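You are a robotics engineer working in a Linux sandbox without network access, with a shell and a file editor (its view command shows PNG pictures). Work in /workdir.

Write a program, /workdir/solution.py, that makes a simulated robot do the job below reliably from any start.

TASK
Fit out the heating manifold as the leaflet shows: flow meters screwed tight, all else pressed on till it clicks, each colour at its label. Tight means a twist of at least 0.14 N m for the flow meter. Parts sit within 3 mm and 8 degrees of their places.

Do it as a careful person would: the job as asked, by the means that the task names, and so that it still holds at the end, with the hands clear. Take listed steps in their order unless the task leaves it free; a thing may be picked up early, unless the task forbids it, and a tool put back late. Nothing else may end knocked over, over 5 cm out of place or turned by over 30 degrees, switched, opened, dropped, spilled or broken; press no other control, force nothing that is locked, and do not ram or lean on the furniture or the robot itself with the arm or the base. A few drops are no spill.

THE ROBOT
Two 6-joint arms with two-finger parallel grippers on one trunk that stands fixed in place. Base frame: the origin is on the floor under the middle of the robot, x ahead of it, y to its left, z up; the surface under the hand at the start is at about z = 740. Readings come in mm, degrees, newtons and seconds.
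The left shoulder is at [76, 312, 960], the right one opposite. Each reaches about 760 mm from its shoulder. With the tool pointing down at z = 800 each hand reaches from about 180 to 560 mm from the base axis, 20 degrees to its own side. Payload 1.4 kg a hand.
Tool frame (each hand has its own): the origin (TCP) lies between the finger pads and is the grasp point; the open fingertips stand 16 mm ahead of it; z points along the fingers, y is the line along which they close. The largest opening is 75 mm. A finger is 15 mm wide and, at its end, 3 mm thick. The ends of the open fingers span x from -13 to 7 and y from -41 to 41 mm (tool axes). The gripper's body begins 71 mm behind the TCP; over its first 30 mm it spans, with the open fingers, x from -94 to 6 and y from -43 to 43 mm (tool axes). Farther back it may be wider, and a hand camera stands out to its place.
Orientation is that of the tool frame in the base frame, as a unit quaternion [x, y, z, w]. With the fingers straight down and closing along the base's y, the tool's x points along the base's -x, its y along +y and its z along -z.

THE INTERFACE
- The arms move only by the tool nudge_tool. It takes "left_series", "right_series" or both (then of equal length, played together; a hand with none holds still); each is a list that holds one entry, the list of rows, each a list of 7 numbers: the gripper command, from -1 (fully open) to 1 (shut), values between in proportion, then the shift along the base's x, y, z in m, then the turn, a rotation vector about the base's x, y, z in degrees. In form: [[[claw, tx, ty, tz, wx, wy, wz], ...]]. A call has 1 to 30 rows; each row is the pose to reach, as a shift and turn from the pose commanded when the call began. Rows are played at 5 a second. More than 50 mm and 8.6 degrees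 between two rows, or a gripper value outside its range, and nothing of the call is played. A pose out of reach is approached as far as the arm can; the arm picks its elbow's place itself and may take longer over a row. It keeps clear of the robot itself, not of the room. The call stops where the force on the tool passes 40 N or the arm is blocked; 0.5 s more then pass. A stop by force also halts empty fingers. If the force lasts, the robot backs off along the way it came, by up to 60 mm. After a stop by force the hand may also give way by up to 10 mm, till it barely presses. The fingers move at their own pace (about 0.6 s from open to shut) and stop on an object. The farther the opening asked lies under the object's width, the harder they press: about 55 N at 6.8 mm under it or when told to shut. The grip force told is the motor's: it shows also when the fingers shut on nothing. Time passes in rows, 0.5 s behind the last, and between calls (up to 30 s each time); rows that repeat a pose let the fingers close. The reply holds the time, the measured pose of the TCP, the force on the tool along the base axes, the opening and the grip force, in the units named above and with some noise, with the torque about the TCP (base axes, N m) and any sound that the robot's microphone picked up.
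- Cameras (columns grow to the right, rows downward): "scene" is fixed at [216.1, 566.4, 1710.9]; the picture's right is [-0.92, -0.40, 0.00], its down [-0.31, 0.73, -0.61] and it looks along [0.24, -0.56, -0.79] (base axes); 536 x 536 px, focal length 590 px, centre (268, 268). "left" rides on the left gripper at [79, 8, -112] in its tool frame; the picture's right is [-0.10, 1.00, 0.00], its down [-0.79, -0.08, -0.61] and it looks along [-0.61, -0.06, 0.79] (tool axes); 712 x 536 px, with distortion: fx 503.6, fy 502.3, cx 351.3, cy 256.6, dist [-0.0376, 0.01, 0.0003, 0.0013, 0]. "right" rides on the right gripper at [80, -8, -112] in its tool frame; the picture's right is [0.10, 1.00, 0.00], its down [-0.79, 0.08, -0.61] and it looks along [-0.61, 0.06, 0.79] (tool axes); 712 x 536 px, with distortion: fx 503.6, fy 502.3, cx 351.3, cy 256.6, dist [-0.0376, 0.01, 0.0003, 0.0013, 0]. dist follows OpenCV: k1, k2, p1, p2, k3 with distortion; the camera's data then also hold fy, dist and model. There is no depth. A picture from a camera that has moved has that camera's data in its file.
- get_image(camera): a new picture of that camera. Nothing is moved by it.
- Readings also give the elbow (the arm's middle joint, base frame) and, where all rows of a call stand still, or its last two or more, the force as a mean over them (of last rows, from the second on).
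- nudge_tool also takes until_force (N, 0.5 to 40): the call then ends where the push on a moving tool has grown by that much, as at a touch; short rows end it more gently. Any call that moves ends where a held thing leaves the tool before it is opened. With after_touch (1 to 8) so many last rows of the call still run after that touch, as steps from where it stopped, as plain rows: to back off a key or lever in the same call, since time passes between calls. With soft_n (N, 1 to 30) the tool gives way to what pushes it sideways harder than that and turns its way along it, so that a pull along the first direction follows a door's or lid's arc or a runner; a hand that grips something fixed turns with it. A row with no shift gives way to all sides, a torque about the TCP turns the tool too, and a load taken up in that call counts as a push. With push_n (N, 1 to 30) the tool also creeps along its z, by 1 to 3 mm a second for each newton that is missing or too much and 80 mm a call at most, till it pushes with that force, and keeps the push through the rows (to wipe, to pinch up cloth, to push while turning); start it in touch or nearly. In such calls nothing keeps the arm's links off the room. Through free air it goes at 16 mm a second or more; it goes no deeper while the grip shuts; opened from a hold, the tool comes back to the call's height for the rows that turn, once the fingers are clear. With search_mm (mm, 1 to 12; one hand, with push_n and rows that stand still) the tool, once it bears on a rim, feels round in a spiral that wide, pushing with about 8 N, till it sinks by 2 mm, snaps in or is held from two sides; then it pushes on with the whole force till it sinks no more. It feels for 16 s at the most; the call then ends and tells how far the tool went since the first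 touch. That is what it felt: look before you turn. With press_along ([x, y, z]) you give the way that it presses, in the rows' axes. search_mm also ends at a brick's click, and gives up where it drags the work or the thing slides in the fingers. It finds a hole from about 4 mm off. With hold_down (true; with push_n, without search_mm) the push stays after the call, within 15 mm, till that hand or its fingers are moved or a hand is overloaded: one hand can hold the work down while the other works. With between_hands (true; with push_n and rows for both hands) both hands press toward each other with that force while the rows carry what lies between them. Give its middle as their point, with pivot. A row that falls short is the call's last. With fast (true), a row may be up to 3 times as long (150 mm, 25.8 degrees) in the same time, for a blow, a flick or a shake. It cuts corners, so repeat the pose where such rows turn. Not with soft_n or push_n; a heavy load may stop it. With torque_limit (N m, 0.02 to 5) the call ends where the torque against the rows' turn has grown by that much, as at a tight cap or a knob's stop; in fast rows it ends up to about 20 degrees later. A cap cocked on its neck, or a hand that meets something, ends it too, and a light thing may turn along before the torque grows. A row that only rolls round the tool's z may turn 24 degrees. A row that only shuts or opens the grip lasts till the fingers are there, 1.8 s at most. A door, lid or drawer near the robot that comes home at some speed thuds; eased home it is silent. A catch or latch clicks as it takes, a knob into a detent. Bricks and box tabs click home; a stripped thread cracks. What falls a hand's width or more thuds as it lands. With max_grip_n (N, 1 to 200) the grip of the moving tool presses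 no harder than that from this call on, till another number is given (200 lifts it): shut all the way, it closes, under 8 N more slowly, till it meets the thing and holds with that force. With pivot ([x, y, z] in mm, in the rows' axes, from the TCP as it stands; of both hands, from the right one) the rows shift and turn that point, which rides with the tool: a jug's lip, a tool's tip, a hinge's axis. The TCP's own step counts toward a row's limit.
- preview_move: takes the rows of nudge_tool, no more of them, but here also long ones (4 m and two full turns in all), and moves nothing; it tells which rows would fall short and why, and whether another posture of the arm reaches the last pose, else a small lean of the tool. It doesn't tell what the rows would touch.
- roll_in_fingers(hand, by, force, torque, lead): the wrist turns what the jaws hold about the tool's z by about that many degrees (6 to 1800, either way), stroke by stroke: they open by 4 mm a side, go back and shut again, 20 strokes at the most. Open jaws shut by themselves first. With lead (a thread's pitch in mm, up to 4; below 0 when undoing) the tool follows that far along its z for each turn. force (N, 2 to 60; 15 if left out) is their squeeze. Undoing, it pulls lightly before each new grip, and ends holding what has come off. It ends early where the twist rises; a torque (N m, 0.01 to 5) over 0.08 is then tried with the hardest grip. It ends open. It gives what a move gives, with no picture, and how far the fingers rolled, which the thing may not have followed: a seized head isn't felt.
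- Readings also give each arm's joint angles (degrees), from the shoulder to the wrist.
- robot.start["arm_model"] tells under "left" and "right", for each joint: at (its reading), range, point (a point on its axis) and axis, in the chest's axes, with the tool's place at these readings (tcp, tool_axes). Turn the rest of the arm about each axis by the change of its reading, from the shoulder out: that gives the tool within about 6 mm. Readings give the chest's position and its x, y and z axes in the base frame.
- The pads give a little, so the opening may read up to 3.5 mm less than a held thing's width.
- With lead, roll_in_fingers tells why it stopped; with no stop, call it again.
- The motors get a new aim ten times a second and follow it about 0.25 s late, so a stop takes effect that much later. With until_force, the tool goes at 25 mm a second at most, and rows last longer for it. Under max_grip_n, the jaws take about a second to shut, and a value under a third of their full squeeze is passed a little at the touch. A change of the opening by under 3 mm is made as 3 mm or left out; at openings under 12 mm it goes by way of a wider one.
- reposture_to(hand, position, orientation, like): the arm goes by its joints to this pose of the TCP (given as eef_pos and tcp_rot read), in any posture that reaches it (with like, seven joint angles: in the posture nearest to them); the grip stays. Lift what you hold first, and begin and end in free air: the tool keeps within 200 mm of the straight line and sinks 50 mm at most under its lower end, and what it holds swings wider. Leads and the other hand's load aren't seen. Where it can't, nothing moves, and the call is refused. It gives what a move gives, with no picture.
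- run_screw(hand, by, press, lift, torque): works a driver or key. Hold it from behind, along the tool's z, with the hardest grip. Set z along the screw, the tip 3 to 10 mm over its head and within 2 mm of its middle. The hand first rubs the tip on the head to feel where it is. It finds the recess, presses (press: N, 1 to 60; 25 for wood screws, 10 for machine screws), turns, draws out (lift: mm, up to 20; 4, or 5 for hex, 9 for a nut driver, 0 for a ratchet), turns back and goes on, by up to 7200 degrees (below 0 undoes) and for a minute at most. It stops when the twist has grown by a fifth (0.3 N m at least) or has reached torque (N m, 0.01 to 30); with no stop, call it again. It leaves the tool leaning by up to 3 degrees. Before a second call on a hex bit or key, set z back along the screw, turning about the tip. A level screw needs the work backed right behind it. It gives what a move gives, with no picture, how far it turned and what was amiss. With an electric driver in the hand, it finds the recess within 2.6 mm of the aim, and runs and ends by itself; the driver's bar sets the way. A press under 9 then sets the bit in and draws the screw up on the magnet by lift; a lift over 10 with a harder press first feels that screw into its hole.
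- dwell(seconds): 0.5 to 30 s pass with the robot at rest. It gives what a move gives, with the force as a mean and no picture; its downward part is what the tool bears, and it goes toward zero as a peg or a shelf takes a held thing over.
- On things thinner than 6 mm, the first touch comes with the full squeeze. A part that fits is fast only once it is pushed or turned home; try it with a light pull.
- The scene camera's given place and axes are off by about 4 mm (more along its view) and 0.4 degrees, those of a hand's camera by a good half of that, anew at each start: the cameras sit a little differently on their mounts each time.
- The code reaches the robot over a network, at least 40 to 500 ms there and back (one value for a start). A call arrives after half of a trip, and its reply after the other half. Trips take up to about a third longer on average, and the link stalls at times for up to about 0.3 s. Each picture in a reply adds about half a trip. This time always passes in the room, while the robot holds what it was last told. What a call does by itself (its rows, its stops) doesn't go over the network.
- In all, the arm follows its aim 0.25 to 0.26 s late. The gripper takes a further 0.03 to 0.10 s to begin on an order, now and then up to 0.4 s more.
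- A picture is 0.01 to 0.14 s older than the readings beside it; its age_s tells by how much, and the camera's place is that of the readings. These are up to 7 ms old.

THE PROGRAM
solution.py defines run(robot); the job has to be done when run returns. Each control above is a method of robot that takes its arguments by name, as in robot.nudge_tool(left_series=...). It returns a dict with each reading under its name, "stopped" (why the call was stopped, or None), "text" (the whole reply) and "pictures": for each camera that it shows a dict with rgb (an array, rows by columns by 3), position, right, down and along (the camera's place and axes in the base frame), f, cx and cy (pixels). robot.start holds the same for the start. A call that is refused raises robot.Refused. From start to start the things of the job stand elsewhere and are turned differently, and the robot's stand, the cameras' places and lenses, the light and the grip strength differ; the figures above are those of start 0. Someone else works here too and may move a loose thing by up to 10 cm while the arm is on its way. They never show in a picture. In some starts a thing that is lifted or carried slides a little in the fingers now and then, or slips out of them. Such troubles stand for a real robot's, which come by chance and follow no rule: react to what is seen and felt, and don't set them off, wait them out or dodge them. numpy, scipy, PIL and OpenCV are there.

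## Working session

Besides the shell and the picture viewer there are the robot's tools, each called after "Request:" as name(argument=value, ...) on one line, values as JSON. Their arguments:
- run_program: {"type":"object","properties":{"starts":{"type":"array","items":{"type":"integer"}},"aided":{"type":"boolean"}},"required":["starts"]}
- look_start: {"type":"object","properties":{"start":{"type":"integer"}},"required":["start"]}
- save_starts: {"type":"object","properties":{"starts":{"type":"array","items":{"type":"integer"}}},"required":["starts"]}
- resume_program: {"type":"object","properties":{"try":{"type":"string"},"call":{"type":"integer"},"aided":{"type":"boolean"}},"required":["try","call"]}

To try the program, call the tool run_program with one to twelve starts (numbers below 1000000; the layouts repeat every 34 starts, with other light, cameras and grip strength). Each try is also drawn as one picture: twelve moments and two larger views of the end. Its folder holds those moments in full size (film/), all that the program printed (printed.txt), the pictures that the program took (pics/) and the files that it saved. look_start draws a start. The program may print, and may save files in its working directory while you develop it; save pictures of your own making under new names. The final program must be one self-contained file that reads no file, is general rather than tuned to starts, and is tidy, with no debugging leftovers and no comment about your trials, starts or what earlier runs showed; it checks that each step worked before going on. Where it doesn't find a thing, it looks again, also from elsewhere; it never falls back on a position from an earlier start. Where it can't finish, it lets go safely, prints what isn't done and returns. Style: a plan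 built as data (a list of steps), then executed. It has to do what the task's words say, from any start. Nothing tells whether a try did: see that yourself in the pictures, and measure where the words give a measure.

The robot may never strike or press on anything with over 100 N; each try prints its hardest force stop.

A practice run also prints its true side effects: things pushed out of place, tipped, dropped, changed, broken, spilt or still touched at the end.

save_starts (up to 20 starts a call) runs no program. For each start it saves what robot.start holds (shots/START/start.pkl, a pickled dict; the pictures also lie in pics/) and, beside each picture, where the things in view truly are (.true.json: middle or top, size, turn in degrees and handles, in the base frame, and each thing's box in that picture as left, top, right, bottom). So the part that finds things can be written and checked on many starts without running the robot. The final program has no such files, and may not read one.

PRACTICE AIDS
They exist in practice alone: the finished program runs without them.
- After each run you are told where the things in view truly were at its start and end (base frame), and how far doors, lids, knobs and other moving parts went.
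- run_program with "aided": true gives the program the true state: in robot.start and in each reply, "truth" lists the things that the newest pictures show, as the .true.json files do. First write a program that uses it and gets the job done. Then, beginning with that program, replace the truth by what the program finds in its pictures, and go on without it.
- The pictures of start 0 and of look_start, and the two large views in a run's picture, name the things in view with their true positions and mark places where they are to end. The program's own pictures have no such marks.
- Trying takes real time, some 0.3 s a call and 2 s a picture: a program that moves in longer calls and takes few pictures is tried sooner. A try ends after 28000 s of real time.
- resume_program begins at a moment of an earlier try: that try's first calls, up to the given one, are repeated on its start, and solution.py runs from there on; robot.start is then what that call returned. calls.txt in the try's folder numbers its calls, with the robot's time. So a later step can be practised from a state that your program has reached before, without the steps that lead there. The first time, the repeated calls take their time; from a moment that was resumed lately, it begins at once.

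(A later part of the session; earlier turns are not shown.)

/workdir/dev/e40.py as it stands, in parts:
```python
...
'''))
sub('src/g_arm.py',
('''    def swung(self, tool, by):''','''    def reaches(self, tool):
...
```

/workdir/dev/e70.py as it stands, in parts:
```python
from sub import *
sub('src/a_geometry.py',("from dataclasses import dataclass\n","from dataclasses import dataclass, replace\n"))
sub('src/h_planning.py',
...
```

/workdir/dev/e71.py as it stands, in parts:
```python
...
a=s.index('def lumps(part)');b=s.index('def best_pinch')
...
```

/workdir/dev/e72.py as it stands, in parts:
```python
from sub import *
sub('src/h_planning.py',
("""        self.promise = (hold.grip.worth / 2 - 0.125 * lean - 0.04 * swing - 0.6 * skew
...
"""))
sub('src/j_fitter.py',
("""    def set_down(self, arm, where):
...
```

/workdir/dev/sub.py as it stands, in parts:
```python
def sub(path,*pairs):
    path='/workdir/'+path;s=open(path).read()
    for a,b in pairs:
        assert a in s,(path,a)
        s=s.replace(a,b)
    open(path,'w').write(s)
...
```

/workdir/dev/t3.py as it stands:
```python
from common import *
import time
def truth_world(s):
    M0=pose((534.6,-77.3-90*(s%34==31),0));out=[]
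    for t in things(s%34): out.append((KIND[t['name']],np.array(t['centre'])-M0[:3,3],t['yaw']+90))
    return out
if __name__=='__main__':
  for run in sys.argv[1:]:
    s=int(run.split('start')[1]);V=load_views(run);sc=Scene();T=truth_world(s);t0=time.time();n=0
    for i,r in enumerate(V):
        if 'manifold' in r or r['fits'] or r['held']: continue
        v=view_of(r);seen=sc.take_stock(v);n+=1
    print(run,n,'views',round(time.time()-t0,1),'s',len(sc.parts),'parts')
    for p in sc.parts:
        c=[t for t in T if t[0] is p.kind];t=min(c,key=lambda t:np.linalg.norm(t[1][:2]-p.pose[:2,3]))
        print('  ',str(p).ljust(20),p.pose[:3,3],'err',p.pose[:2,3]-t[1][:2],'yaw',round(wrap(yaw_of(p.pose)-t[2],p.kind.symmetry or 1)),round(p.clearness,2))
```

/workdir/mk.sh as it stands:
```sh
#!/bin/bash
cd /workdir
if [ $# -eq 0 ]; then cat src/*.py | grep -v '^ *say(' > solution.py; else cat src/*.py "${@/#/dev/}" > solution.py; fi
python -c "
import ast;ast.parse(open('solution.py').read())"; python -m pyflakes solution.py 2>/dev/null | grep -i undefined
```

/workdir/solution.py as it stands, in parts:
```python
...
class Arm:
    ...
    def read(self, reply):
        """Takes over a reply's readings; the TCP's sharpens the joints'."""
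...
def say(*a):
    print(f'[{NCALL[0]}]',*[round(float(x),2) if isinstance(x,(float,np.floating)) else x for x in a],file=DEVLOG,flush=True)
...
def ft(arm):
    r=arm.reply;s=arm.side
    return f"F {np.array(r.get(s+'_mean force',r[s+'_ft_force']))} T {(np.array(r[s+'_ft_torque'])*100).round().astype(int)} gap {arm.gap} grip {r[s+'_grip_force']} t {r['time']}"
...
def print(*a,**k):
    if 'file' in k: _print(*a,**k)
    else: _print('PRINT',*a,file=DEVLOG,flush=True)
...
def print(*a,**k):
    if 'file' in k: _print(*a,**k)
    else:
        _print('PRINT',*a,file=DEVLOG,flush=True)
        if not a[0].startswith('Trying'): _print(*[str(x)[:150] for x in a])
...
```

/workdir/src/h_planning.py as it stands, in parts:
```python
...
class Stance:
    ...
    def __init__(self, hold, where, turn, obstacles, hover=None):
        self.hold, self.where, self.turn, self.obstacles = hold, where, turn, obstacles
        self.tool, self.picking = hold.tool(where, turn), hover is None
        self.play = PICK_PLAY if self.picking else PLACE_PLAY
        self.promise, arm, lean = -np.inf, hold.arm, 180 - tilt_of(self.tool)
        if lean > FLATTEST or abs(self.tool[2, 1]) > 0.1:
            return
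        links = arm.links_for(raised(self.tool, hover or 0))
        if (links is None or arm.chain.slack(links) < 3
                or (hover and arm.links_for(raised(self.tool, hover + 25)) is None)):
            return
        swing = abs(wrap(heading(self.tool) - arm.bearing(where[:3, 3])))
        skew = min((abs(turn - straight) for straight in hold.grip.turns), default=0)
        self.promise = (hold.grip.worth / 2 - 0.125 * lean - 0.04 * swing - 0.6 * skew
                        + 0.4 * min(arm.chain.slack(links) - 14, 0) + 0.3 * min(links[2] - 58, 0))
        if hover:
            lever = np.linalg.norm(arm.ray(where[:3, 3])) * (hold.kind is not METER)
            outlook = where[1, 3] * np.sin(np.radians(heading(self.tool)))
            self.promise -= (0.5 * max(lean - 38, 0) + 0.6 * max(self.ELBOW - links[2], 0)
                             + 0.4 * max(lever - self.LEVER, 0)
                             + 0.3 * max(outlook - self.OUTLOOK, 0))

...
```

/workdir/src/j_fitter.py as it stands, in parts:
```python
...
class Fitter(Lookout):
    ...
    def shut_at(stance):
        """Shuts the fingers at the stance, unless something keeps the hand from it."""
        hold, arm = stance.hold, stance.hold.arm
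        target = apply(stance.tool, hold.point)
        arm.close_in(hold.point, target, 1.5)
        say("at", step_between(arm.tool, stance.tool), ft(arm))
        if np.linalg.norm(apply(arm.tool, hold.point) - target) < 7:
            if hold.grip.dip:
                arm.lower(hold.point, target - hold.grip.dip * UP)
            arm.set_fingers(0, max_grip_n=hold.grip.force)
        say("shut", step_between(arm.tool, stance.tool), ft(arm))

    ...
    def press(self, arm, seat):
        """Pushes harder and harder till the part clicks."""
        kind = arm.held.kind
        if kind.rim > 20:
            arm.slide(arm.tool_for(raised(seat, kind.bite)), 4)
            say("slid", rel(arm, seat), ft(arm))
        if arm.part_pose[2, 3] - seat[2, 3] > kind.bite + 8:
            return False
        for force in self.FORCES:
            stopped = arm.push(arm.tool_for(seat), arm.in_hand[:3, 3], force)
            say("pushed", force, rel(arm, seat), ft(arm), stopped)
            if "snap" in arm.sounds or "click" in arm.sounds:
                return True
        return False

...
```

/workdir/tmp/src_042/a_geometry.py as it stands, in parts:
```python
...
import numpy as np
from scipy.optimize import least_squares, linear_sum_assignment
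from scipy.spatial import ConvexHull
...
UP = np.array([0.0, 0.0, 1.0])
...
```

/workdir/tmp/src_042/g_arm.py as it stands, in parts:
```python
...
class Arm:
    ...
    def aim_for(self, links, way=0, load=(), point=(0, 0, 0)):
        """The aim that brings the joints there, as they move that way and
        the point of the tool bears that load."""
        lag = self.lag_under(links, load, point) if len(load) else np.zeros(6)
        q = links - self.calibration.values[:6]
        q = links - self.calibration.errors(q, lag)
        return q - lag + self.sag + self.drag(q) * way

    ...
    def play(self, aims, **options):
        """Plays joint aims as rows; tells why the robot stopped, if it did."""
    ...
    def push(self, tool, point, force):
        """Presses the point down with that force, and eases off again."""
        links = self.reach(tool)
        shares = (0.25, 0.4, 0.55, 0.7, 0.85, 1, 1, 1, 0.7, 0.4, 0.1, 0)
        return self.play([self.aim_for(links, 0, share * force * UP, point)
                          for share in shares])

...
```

```bash
cd /workdir; cat src/b_chain.py src/e_calibration.py
```

```text
# -------------------------------------------------------------- kinematics

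class Chain:
    """One arm as it is drawn.  Joint vectors hold its six real joints."""

    LOW = np.array([-148.0, -88, 14, -88, 2, -118])
    HIGH = np.array([173.0, 118, 175, 88, 178, 118])
    LINKS = np.array([(20, 0, 0), (0, 0, 264), (-60, 0, 245), (0, 0, 74),
                      (0, 0, 0), (44, 0, 166.3)])
    AXES = (2, 1, 1, 1, 0, 2)
    ZERO = np.array([0, 0, 0, 0, 90, 0])
    STIFFNESS = np.radians([80, 80, 80, 10, 10, 10])    # N m per degree

    def __init__(self, side):
        hand = 1 if side == "left" else -1
        self.root = np.array([60.0, 300 * hand, 960])
        self.sense = np.array([-hand, 1, 1, 1, -hand, -hand])

    def forward(self, q):
        """The tool's pose, and the place and the axis of each joint."""
        point, axes = self.root, np.eye(3)
        places, hinges = np.zeros((6, 3)), np.zeros((6, 3))
        for j, angle in enumerate((q - self.ZERO) * self.sense):
            places[j], hinges[j] = point, axes[:, self.AXES[j]] * self.sense[j]
            axes = axes @ spin(self.AXES[j], angle)
            point = point + axes @ self.LINKS[j]
        return pose(point, axes), places, hinges

    def tool(self, q):
        return self.forward(q)[0]

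    def jacobian(self, q, point=(0, 0, 0)):
        """The step of a point of the tool for one degree of each joint."""
        tool, places, hinges = self.forward(q)
        levers = apply(tool, point) - places
        return np.vstack([np.radians(np.cross(hinges, levers)).T, hinges.T])

    def joints(self, tool):
        """The joint angles for a tool pose, or None if it is out of reach."""
        x, y, z = tool[:3, 3] - tool[:3, :3] @ self.LINKS[5] - self.root
        bearing = np.degrees(np.arctan2(y, x))
        m = spin(2, -bearing) @ tool[:3, :3]
        pitch = np.arctan2(m[0, 2], m[2, 2]) % (2 * np.pi)
        upper, wrist = self.LINKS[1, 2], self.LINKS[3, 2]
        fore = np.linalg.norm(self.LINKS[2])
        out = np.hypot(x, y) - self.LINKS[0, 0] - wrist * np.sin(pitch)
        up = z - wrist * np.cos(pitch)
        cosine = (out**2 + up**2 - upper**2 - fore**2) / (2 * upper * fore)
        if abs(cosine) > 1:
            return None
        bend = np.arccos(cosine)
        shoulder = np.arctan2(out, up) - np.arctan2(
            fore * np.sin(bend), upper + fore * cosine)
        elbow = bend + np.arctan2(-self.LINKS[2, 0], self.LINKS[2, 2])
        q = self.ZERO + self.sense * np.degrees([
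            np.radians(bearing), shoulder, elbow, pitch - shoulder - elbow,
            -np.arcsin(np.clip(m[1, 2], -1, 1)), np.arctan2(m[1, 0], m[1, 1])])
        return q if (q >= self.LOW).all() and (q <= self.HIGH).all() else None

    def weight_torques(self, q):
        """What the arm's own weight asks of each joint, roughly."""
        tool, places, hinges = self.forward(q)
        masses = [(1.4, (places[1] + places[2]) / 2, 1),
                  (1.0, (places[2] + places[3]) / 2, 2), (0.45, places[3], 2),
                  (0.4, places[4], 3),
                  (0.8, places[4] + tool[:3, :3] @ (10, 0, 60), 5)]
        moments = sum(kg * (centre - places) * (np.arange(6) <= last)[:, None]
                      for kg, centre, last in masses)
        torques = (hinges * np.cross(moments, -0.00981 * UP)).sum(1)
        return torques * (1, 1, 1, 1, 2, 1)

    def body_room(self, q):
        """About how far the hand and its camera are from the chest and the shoulder."""
        hand, camera = apply(self.tool(q), [(-44, 0, -130), (87, 0, -123)])
        chest = (0, -400, 0), (153, 400, 858)
        return min(outside(hand, *chest) - 85, outside(camera, *chest) - 30,
                   outside(camera, self.root * (1, 1, 0), self.root) - 90)

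    def slack(self, q):
        """About how many degrees the joints are from their limits, from a
        stretched elbow and from bringing the arm against the robot's body."""
        wrist = outside(self.forward(q)[1][4], (0, -330, 0), (0, 330, np.inf)) - 235
        return min((q - self.LOW - (0, 0, 10, 0, 0, 0)).min(), (self.HIGH - q).min(),
                   wrist / 2, self.body_room(q) / 2)


# ------------------------------------------------------------- calibration

class Calibration:
    """Where an arm truly is, learnt from its pictures of the manifold.

    The unknowns are each joint's offset, its give under load and its play,
    the arm's place in the world, and the camera's seat on the hand."""

    EXPECTED = np.r_[np.zeros(6), 0.04, 0.04, 0.025, 0.3, 0.3, 0.33,
                     0.16, 0, 0, 0, 0.1, 0.02, np.zeros(12)]
    SPREAD = np.r_[0.6, 0.6, 0.6, 3, 3, 3, 0.01, 0.012, 0.012, 0.06, 0.06, 0.06,
                   0.05, 0.01, 0.01, 0.03, 0.05, 0.03,
                   60, 60, 10, 1.5, 1.5, 4, 1.5, 1.5, 1.5, 0.25, 0.25, 0.25]
    USUAL_LOAD = np.array([0, 8, 5, 0, 0, 0])
    PLAY_LOAD = np.array([0.22, 1, 1, 0.12, 0.1, 0.1])
    SCATTER = np.array([0.45, 0.45, 0.45, 0.09, 0.09, 0.09])
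    AHEAD = np.array([530, -80, 0])     # the middle of the search for the manifold

    def __init__(self, chain):
        self.chain = chain
        self.values = self.EXPECTED.copy()
        self.covariance = np.diag(self.SPREAD**2)
        self.root = pose(chain.root - self.AHEAD)
        self.sights = []

    @property
    def base(self):
        return moved(self.root, self.values[18:24]) @ pose(-self.chain.root)

    def terms(self, q, lag):
        load = self.chain.weight_torques(q) + Chain.STIFFNESS * lag
        return np.hstack([np.eye(6), np.diag(load - self.USUAL_LOAD),
                          np.diag(np.tanh(load / self.PLAY_LOAD))])

    def errors(self, q, lag):
        """True joint angles less read ones, when they trail the aim by lag."""
        return self.terms(q, lag) @ self.values[:18]

    def camera(self, q, terms, mount):
        """The camera's pose, and the step it takes with each unknown."""
        links, base = q + terms @ self.values[:18], self.base
        seat = moved(mount, self.values[24:])
        tool = base @ self.chain.tool(links)
        camera = tool @ seat
        lever = camera[:3, 3] - self.root[:3, 3] - self.values[18:21]
        by_base = np.eye(6)
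        by_base[:3, 3:] = np.radians(np.cross(np.eye(3), lever)).T
        by_joint = np.kron(np.eye(2), base[:3, :3]) @ self.chain.jacobian(links, seat[:3, 3])
        return camera, np.hstack([by_joint @ terms, by_base,
                                  np.kron(np.eye(2), tool[:3, :3])])

    def doubt(self, q, terms, mount):
        """How far the camera may be off, as columns of steps."""
        slopes = self.camera(q, terms, mount)[1]
        return np.linalg.cholesky(slopes @ self.covariance @ slopes.T
                                  + np.diag(self.SCATTER**2))

    def learn(self, q, terms, mount, camera, information):
        """Takes in a picture that was found to be taken from that pose."""
        weight = np.linalg.solve(
            np.eye(6) + information * self.SCATTER**2, information)
        self.sights.append((q, terms, mount, camera, weight))
        for _ in range(4):
            normal = np.diag(self.SPREAD**-2)
            pull = normal @ (self.EXPECTED - self.values)
            for *reading, camera, weight in self.sights:
                expected, slopes = self.camera(*reading)
                miss = step_between(expected, camera)
                if len(self.sights) > 4:
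                    weight = weight / (1 + miss @ weight @ miss / 30)
                normal = normal + slopes.T @ weight @ slopes
                pull = pull + slopes.T @ weight @ miss
            self.covariance = np.linalg.inv(normal)
            self.values = self.values + self.covariance @ pull
```

```bash
cd /workdir/dev; while pgrep -f testplan.py >/dev/null; do sleep 5; [ $((++n)) -gt 110 ] && break; done; grep -c layout ../tmp/tp_[ab].txt; grep -h "NOWAY\|LOOP\|ROUTE\|TIGHT\|LUMP\|Error" ../tmp/tp_[ab].txt | cut -c1-170; grep -h "wing handle" ../tmp/tp_[ab].txt | grep "202.5" | awk '{for(i=1;i<=NF;i++) if($i=="t0"&&!f){f=i}; print $(f+1),$(f+2),$(f+5); f=0}' | sed 's/ [-0-9]*>/ >/' | sort | uniq -c; cat ../tmp/tp_[ab].txt | grep -v layout | awk '{c[$1]++} END{for(k in c) printf "%s:%d ",k,c[k]}'
```

```text
../tmp/tp_a.txt:17
../tmp/tp_b.txt:9
     25 l g14/11 >-90
     25 l g55/17 >-0
0:23 1:22 2:22 3:22 4:22 5:22 6:22 7:22 8:22 9:22 10:22 11:22 12:22 13:23 14:23 15:22 16:23 17:12 18:22 20:22 22:22 24:22 26:22 28:22 30:22 32:22 
```

```bash
cd /workdir/dev; (OMP_NUM_THREADS=1 python testplan.py 17 19 21 23 > ../tmp/tp_a.txt 2>&1 &) ; OMP_NUM_THREADS=1 timeout 560 python testplan.py 25 27 29 31 33 > ../tmp/tp_b.txt 2>&1; grep -c layout ../tmp/tp_[ab].txt; grep -h "NOWAY\|LOOP\|ROUTE\|TIGHT\|LUMP\|Error" ../tmp/tp_[ab].txt | cut -c1-170;  cat ../tmp/tp_[ab].txt | grep -v layout | awk '{c[$1]++} END{for(k in c) printf "%s:%d ",k,c[k]}'; grep "^31 " ../tmp/tp_b.txt | cut -c1-130 | tail -12
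```

```text
../tmp/tp_a.txt:4
../tmp/tp_b.txt:5
17:22 19:22 21:22 23:22 25:23 27:22 29:19 31:20 33:22 31    green valve head [ -73.00 -303.00  740.00] t0 r g42/38 lean 34 -27>23 w -8.7 to [50.00 82.50] t0 1s 
31    yellow valve head [-176.00 -292.00  740.00] t0 r g42/42 lean 34 -30>45 w -9.7 to [50.00 27.50] t0 1s 
31    purple valve head [  93.00 -317.00  740.00] t0 r g42/42 lean 34 -21>45 w -9.9 to [ 50.00 -27.50] t0 1s 
31    orange valve head [ 166.00 -245.00  740.00] t0 r g42/42 lean 46 -8>38 w -17.7 to [ 50.00 -82.50] t0 1s 
31    blue thermometer [-124.00  365.00  747.00] t0 l g40/20 lean 42 -25>-30 w -18.0 to [ 50.00 142.50] t0 1s 
31    red thermometer [-185.00  359.00  747.00] t0 l g40/20 lean 22 -33>-38 w -10.0 to [-50.00 142.50] t0 1s 
31    blue wing handle [  50.00 -424.00  740.00] t0 r g55/17 lean 34 -27>120 w -25.0 to [-225.00   20.00] t0 16s 
31    blue wing handle [-225.00   20.00  740.00] t0 l g55/17 lean 38 -60>-0 w -25.0 to [ 50.00 202.50] t0 43s 
31    red wing handle [ -78.00 -436.00  740.00] t0 r g14/11 lean 34 -86>90 w -22.3 to [-50.00 202.50] t0 1s 
31    air vent [-62.00 372.00 747.00] t0 r g32/39 lean 46 50>7 w -16.9 to [  50.00 -137.50] t0 2s 
31    air vent [  0.00 377.00 747.00] t0 l g32/33 lean 10 -10>-53 w -2.6 to [-185.00   70.00] t0 3s 
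31    air vent [-185.00   70.00  740.00] t0 r g32/33 lean 10 38>-0 w -2.6 to [ -50.00 -137.50] t0 2s 
```

```bash
cd /workdir; ./mk.sh; wc -l solution.py; awk 'length>100{print FILENAME": "FNR}' solution.py; grep -n "say(\|VIEWS\b\|note(\|devlook\|ft(arm\|show(" solution.py | grep -v "_VIEWS"; python - <<'EOF'
import ast,builtins,re,collections
src=open('solution.py').read();t=ast.parse(src)
defs=set();uses=collections.Counter();attrs=collections.Counter()
for n in ast.walk(t):
    if isinstance(n,ast.Name):
        (uses.update([n.id]) if isinstance(n.ctx,ast.Load) else defs.add(n.id))
    elif isinstance(n,(ast.FunctionDef,ast.ClassDef)): defs.add(n.name)
    elif isinstance(n,ast.arg): defs.add(n.arg)
    elif isinstance(n,ast.alias): defs.add((n.asname or n.name).split('.')[0])
    elif isinstance(n,ast.ExceptHandler) and n.name: defs.add(n.name)
    elif isinstance(n,ast.Attribute) and isinstance(n.ctx,ast.Load): attrs.update([n.attr])
print('undefined',[u for u in uses if u not in defs and not hasattr(builtins,u)])
print('unused',sorted(d for d in defs if d not in uses and d not in attrs))
# locals assigned but never read
for f in ast.walk(t):
    if isinstance(f,ast.FunctionDef):
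        st={n.id for n in ast.walk(f) if isinstance(n,ast.Name) and isinstance(n.ctx,ast.Store)};ld={n.id for n in ast.walk(f) if isinstance(n,ast.Name) and isinstance(n.ctx,ast.Load)}
        ar={a.arg for a in f.args.args}
        if (st|ar)-ld-{'_','self'}: print(f.name,(st|ar)-ld-{'_','self'})
sa={n.attr for n in ast.walk(t) if isinstance(n,ast.Attribute) and isinstance(n.ctx,ast.Store)}
print('attrs never read',sa-set(attrs))
EOF
```

```text
2333 solution.py
undefined []
unused ['_', '__str__', 'least_squares']
press {'stopped'}
attrs never read set()
```

```bash
cd /workdir/dev; cat > e73.py <<'EOF'
from sub import *
sub('src/a_geometry.py',("from scipy.optimize import least_squares, linear_sum_assignment","from scipy.optimize import linear_sum_assignment"))
sub('src/h_planning.py',("0.3 * max(outlook - self.OUTLOOK, 0)","0.5 * max(outlook - self.OUTLOOK, 0)"))
sub('src/j_fitter.py',("            stopped = arm.push(","            arm.push("),("ft(arm), stopped)","ft(arm))"))
sub('src/g_arm.py',("""        return self.play([self.aim_for(links, 0, share * force * UP, point)
                          for share in shares])""","""        self.play([self.aim_for(links, 0, share * force * UP, point) for share in shares])"""))
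EOF
python e73.py; grep -l least_squares *.py | head -3; (OMP_NUM_THREADS=1 python testplan.py 29 26 > ../tmp/tp_a.txt 2>&1 &) ; OMP_NUM_THREADS=1 timeout 560 python testplan.py 31 > ../tmp/tp_b.txt 2>&1; sleep 20; grep -h "handle\|vent" ../tmp/tp_[ab].txt | cut -c1-130; sed -n 1,75p ../src/d_things.py | head -5; grep -n "^# ---" ../solution.py
```

```text
e73.py
29    blue wing handle [   7.00 -406.00  740.00] t0 r g14/11 lean 18 -103>45 w -21.6 to [-150.00   70.00] t0 16s 
29    blue wing handle [-150.00   70.00  740.00] t0 l g55/17 lean 30 -45>-0 w -21.6 to [ 50.00 202.50] t0 1s 
29    red wing handle [ -65.00 -432.00  740.00] t0 r g14/11 lean 10 -99>-0 w -7.1 to [-150.00   70.00] t0 3s 
29    red wing handle [-150.00   70.00  740.00] t0 l g14/11 lean 10 -0>-90 w -6.9 to [-50.00 202.50] t0 1s 
29    air vent [-28.00 363.00 747.00] t0 l g32/33 lean 10 -6>-45 w -6.7 to [-185.00   70.00] t0 3s 
29    air vent [-185.00   70.00  740.00] t0 r g32/39 lean 26 45>15 w -6.7 to [  50.00 -137.50] t0 1s 
26    blue wing handle [ -55.00 -401.00  740.00] t0 r g14/11 lean 18 -110>45 w -21.6 to [-150.00   70.00] t0 15s 
26    blue wing handle [-150.00   70.00  740.00] t0 l g55/17 lean 30 -45>-0 w -21.6 to [ 50.00 202.50] t0 1s 
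26    red wing handle [ -72.00 -307.00  740.00] t0 r g14/11 lean 10 -101>75 w -7.5 to [-185.00   20.00] t0 3s 
26    red wing handle [-185.00   20.00  740.00] t0 l g14/11 lean 10 -105>-90 w -7.4 to [-50.00 202.50] t0 1s 
26    air vent [-40.00 422.00 747.00] t0 l g32/33 lean 10 3>-45 w -6.7 to [-185.00   70.00] t0 6s 
26    air vent [-185.00   70.00  740.00] t0 r g32/39 lean 26 45>15 w -6.7 to [  50.00 -137.50] t0 2s 
26    air vent [ 21.00 433.00 747.00] t0 l g32/33 lean 14 3>-53 w -3.7 to [-185.00   20.00] t0 4s 
26    air vent [-185.00   20.00  740.00] t0 r g32/33 lean 10 38>15 w -2.7 to [ -50.00 -137.50] t0 2s 
31    blue wing handle [  50.00 -424.00  740.00] t0 r g55/17 lean 34 -27>120 w -25.0 to [-225.00   20.00] t0 15s 
31    blue wing handle [-225.00   20.00  740.00] t0 l g55/17 lean 38 -60>-0 w -25.0 to [ 50.00 202.50] t0 42s 
31    red wing handle [ -78.00 -436.00  740.00] t0 r g55/17 lean 26 4>-0 w -23.5 to [-50.00 202.50] t0 1s 
31    air vent [-62.00 372.00 747.00] t0 r g32/39 lean 46 50>7 w -16.9 to [  50.00 -137.50] t0 2s 
31    air vent [  0.00 377.00 747.00] t0 l g32/33 lean 10 -10>-53 w -2.6 to [-185.00   70.00] t0 3s 
31    air vent [-185.00   70.00  740.00] t0 r g32/33 lean 10 38>-0 w -2.6 to [ -50.00 -137.50] t0 1s 


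# ------------------------------------------------------------ the gripper

# a finger's sections: z in the tool frame, x from, x to, thickness
26:# ---------------------------------------------------------------- geometry
180:# -------------------------------------------------------------- kinematics
266:# ------------------------------------------------------------------ vision
545:# ------------------------------------------------------------ the gripper
580:# ------------------------------------------------------------ the manifold
632:# --------------------------------------------------------------- the parts
771:# ------------------------------------------------------------- calibration
847:# --------------------------------------------------------------- the scene
1139:# ------------------------------------------------------------------ an arm
1387:# ---------------------------------------------------------------- planning
1780:# ------------------------------------------------------------------ looking
1936:# ------------------------------------------------------------------ fitting
2269:# ---------------------------------------------------------------- the plan
```

```bash
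cd /workdir; cp -r src tmp/src_043; ./mk.sh; cp solution.py tmp/final_043.py; awk 'length>100{print FILENAME": "FNR}' solution.py; grep -c "say(" solution.py; python -c "import solution; print(solution.run)"; rm -rf __pycache__
```

```text
0
<function run at 0x7fc6c26be020>
```

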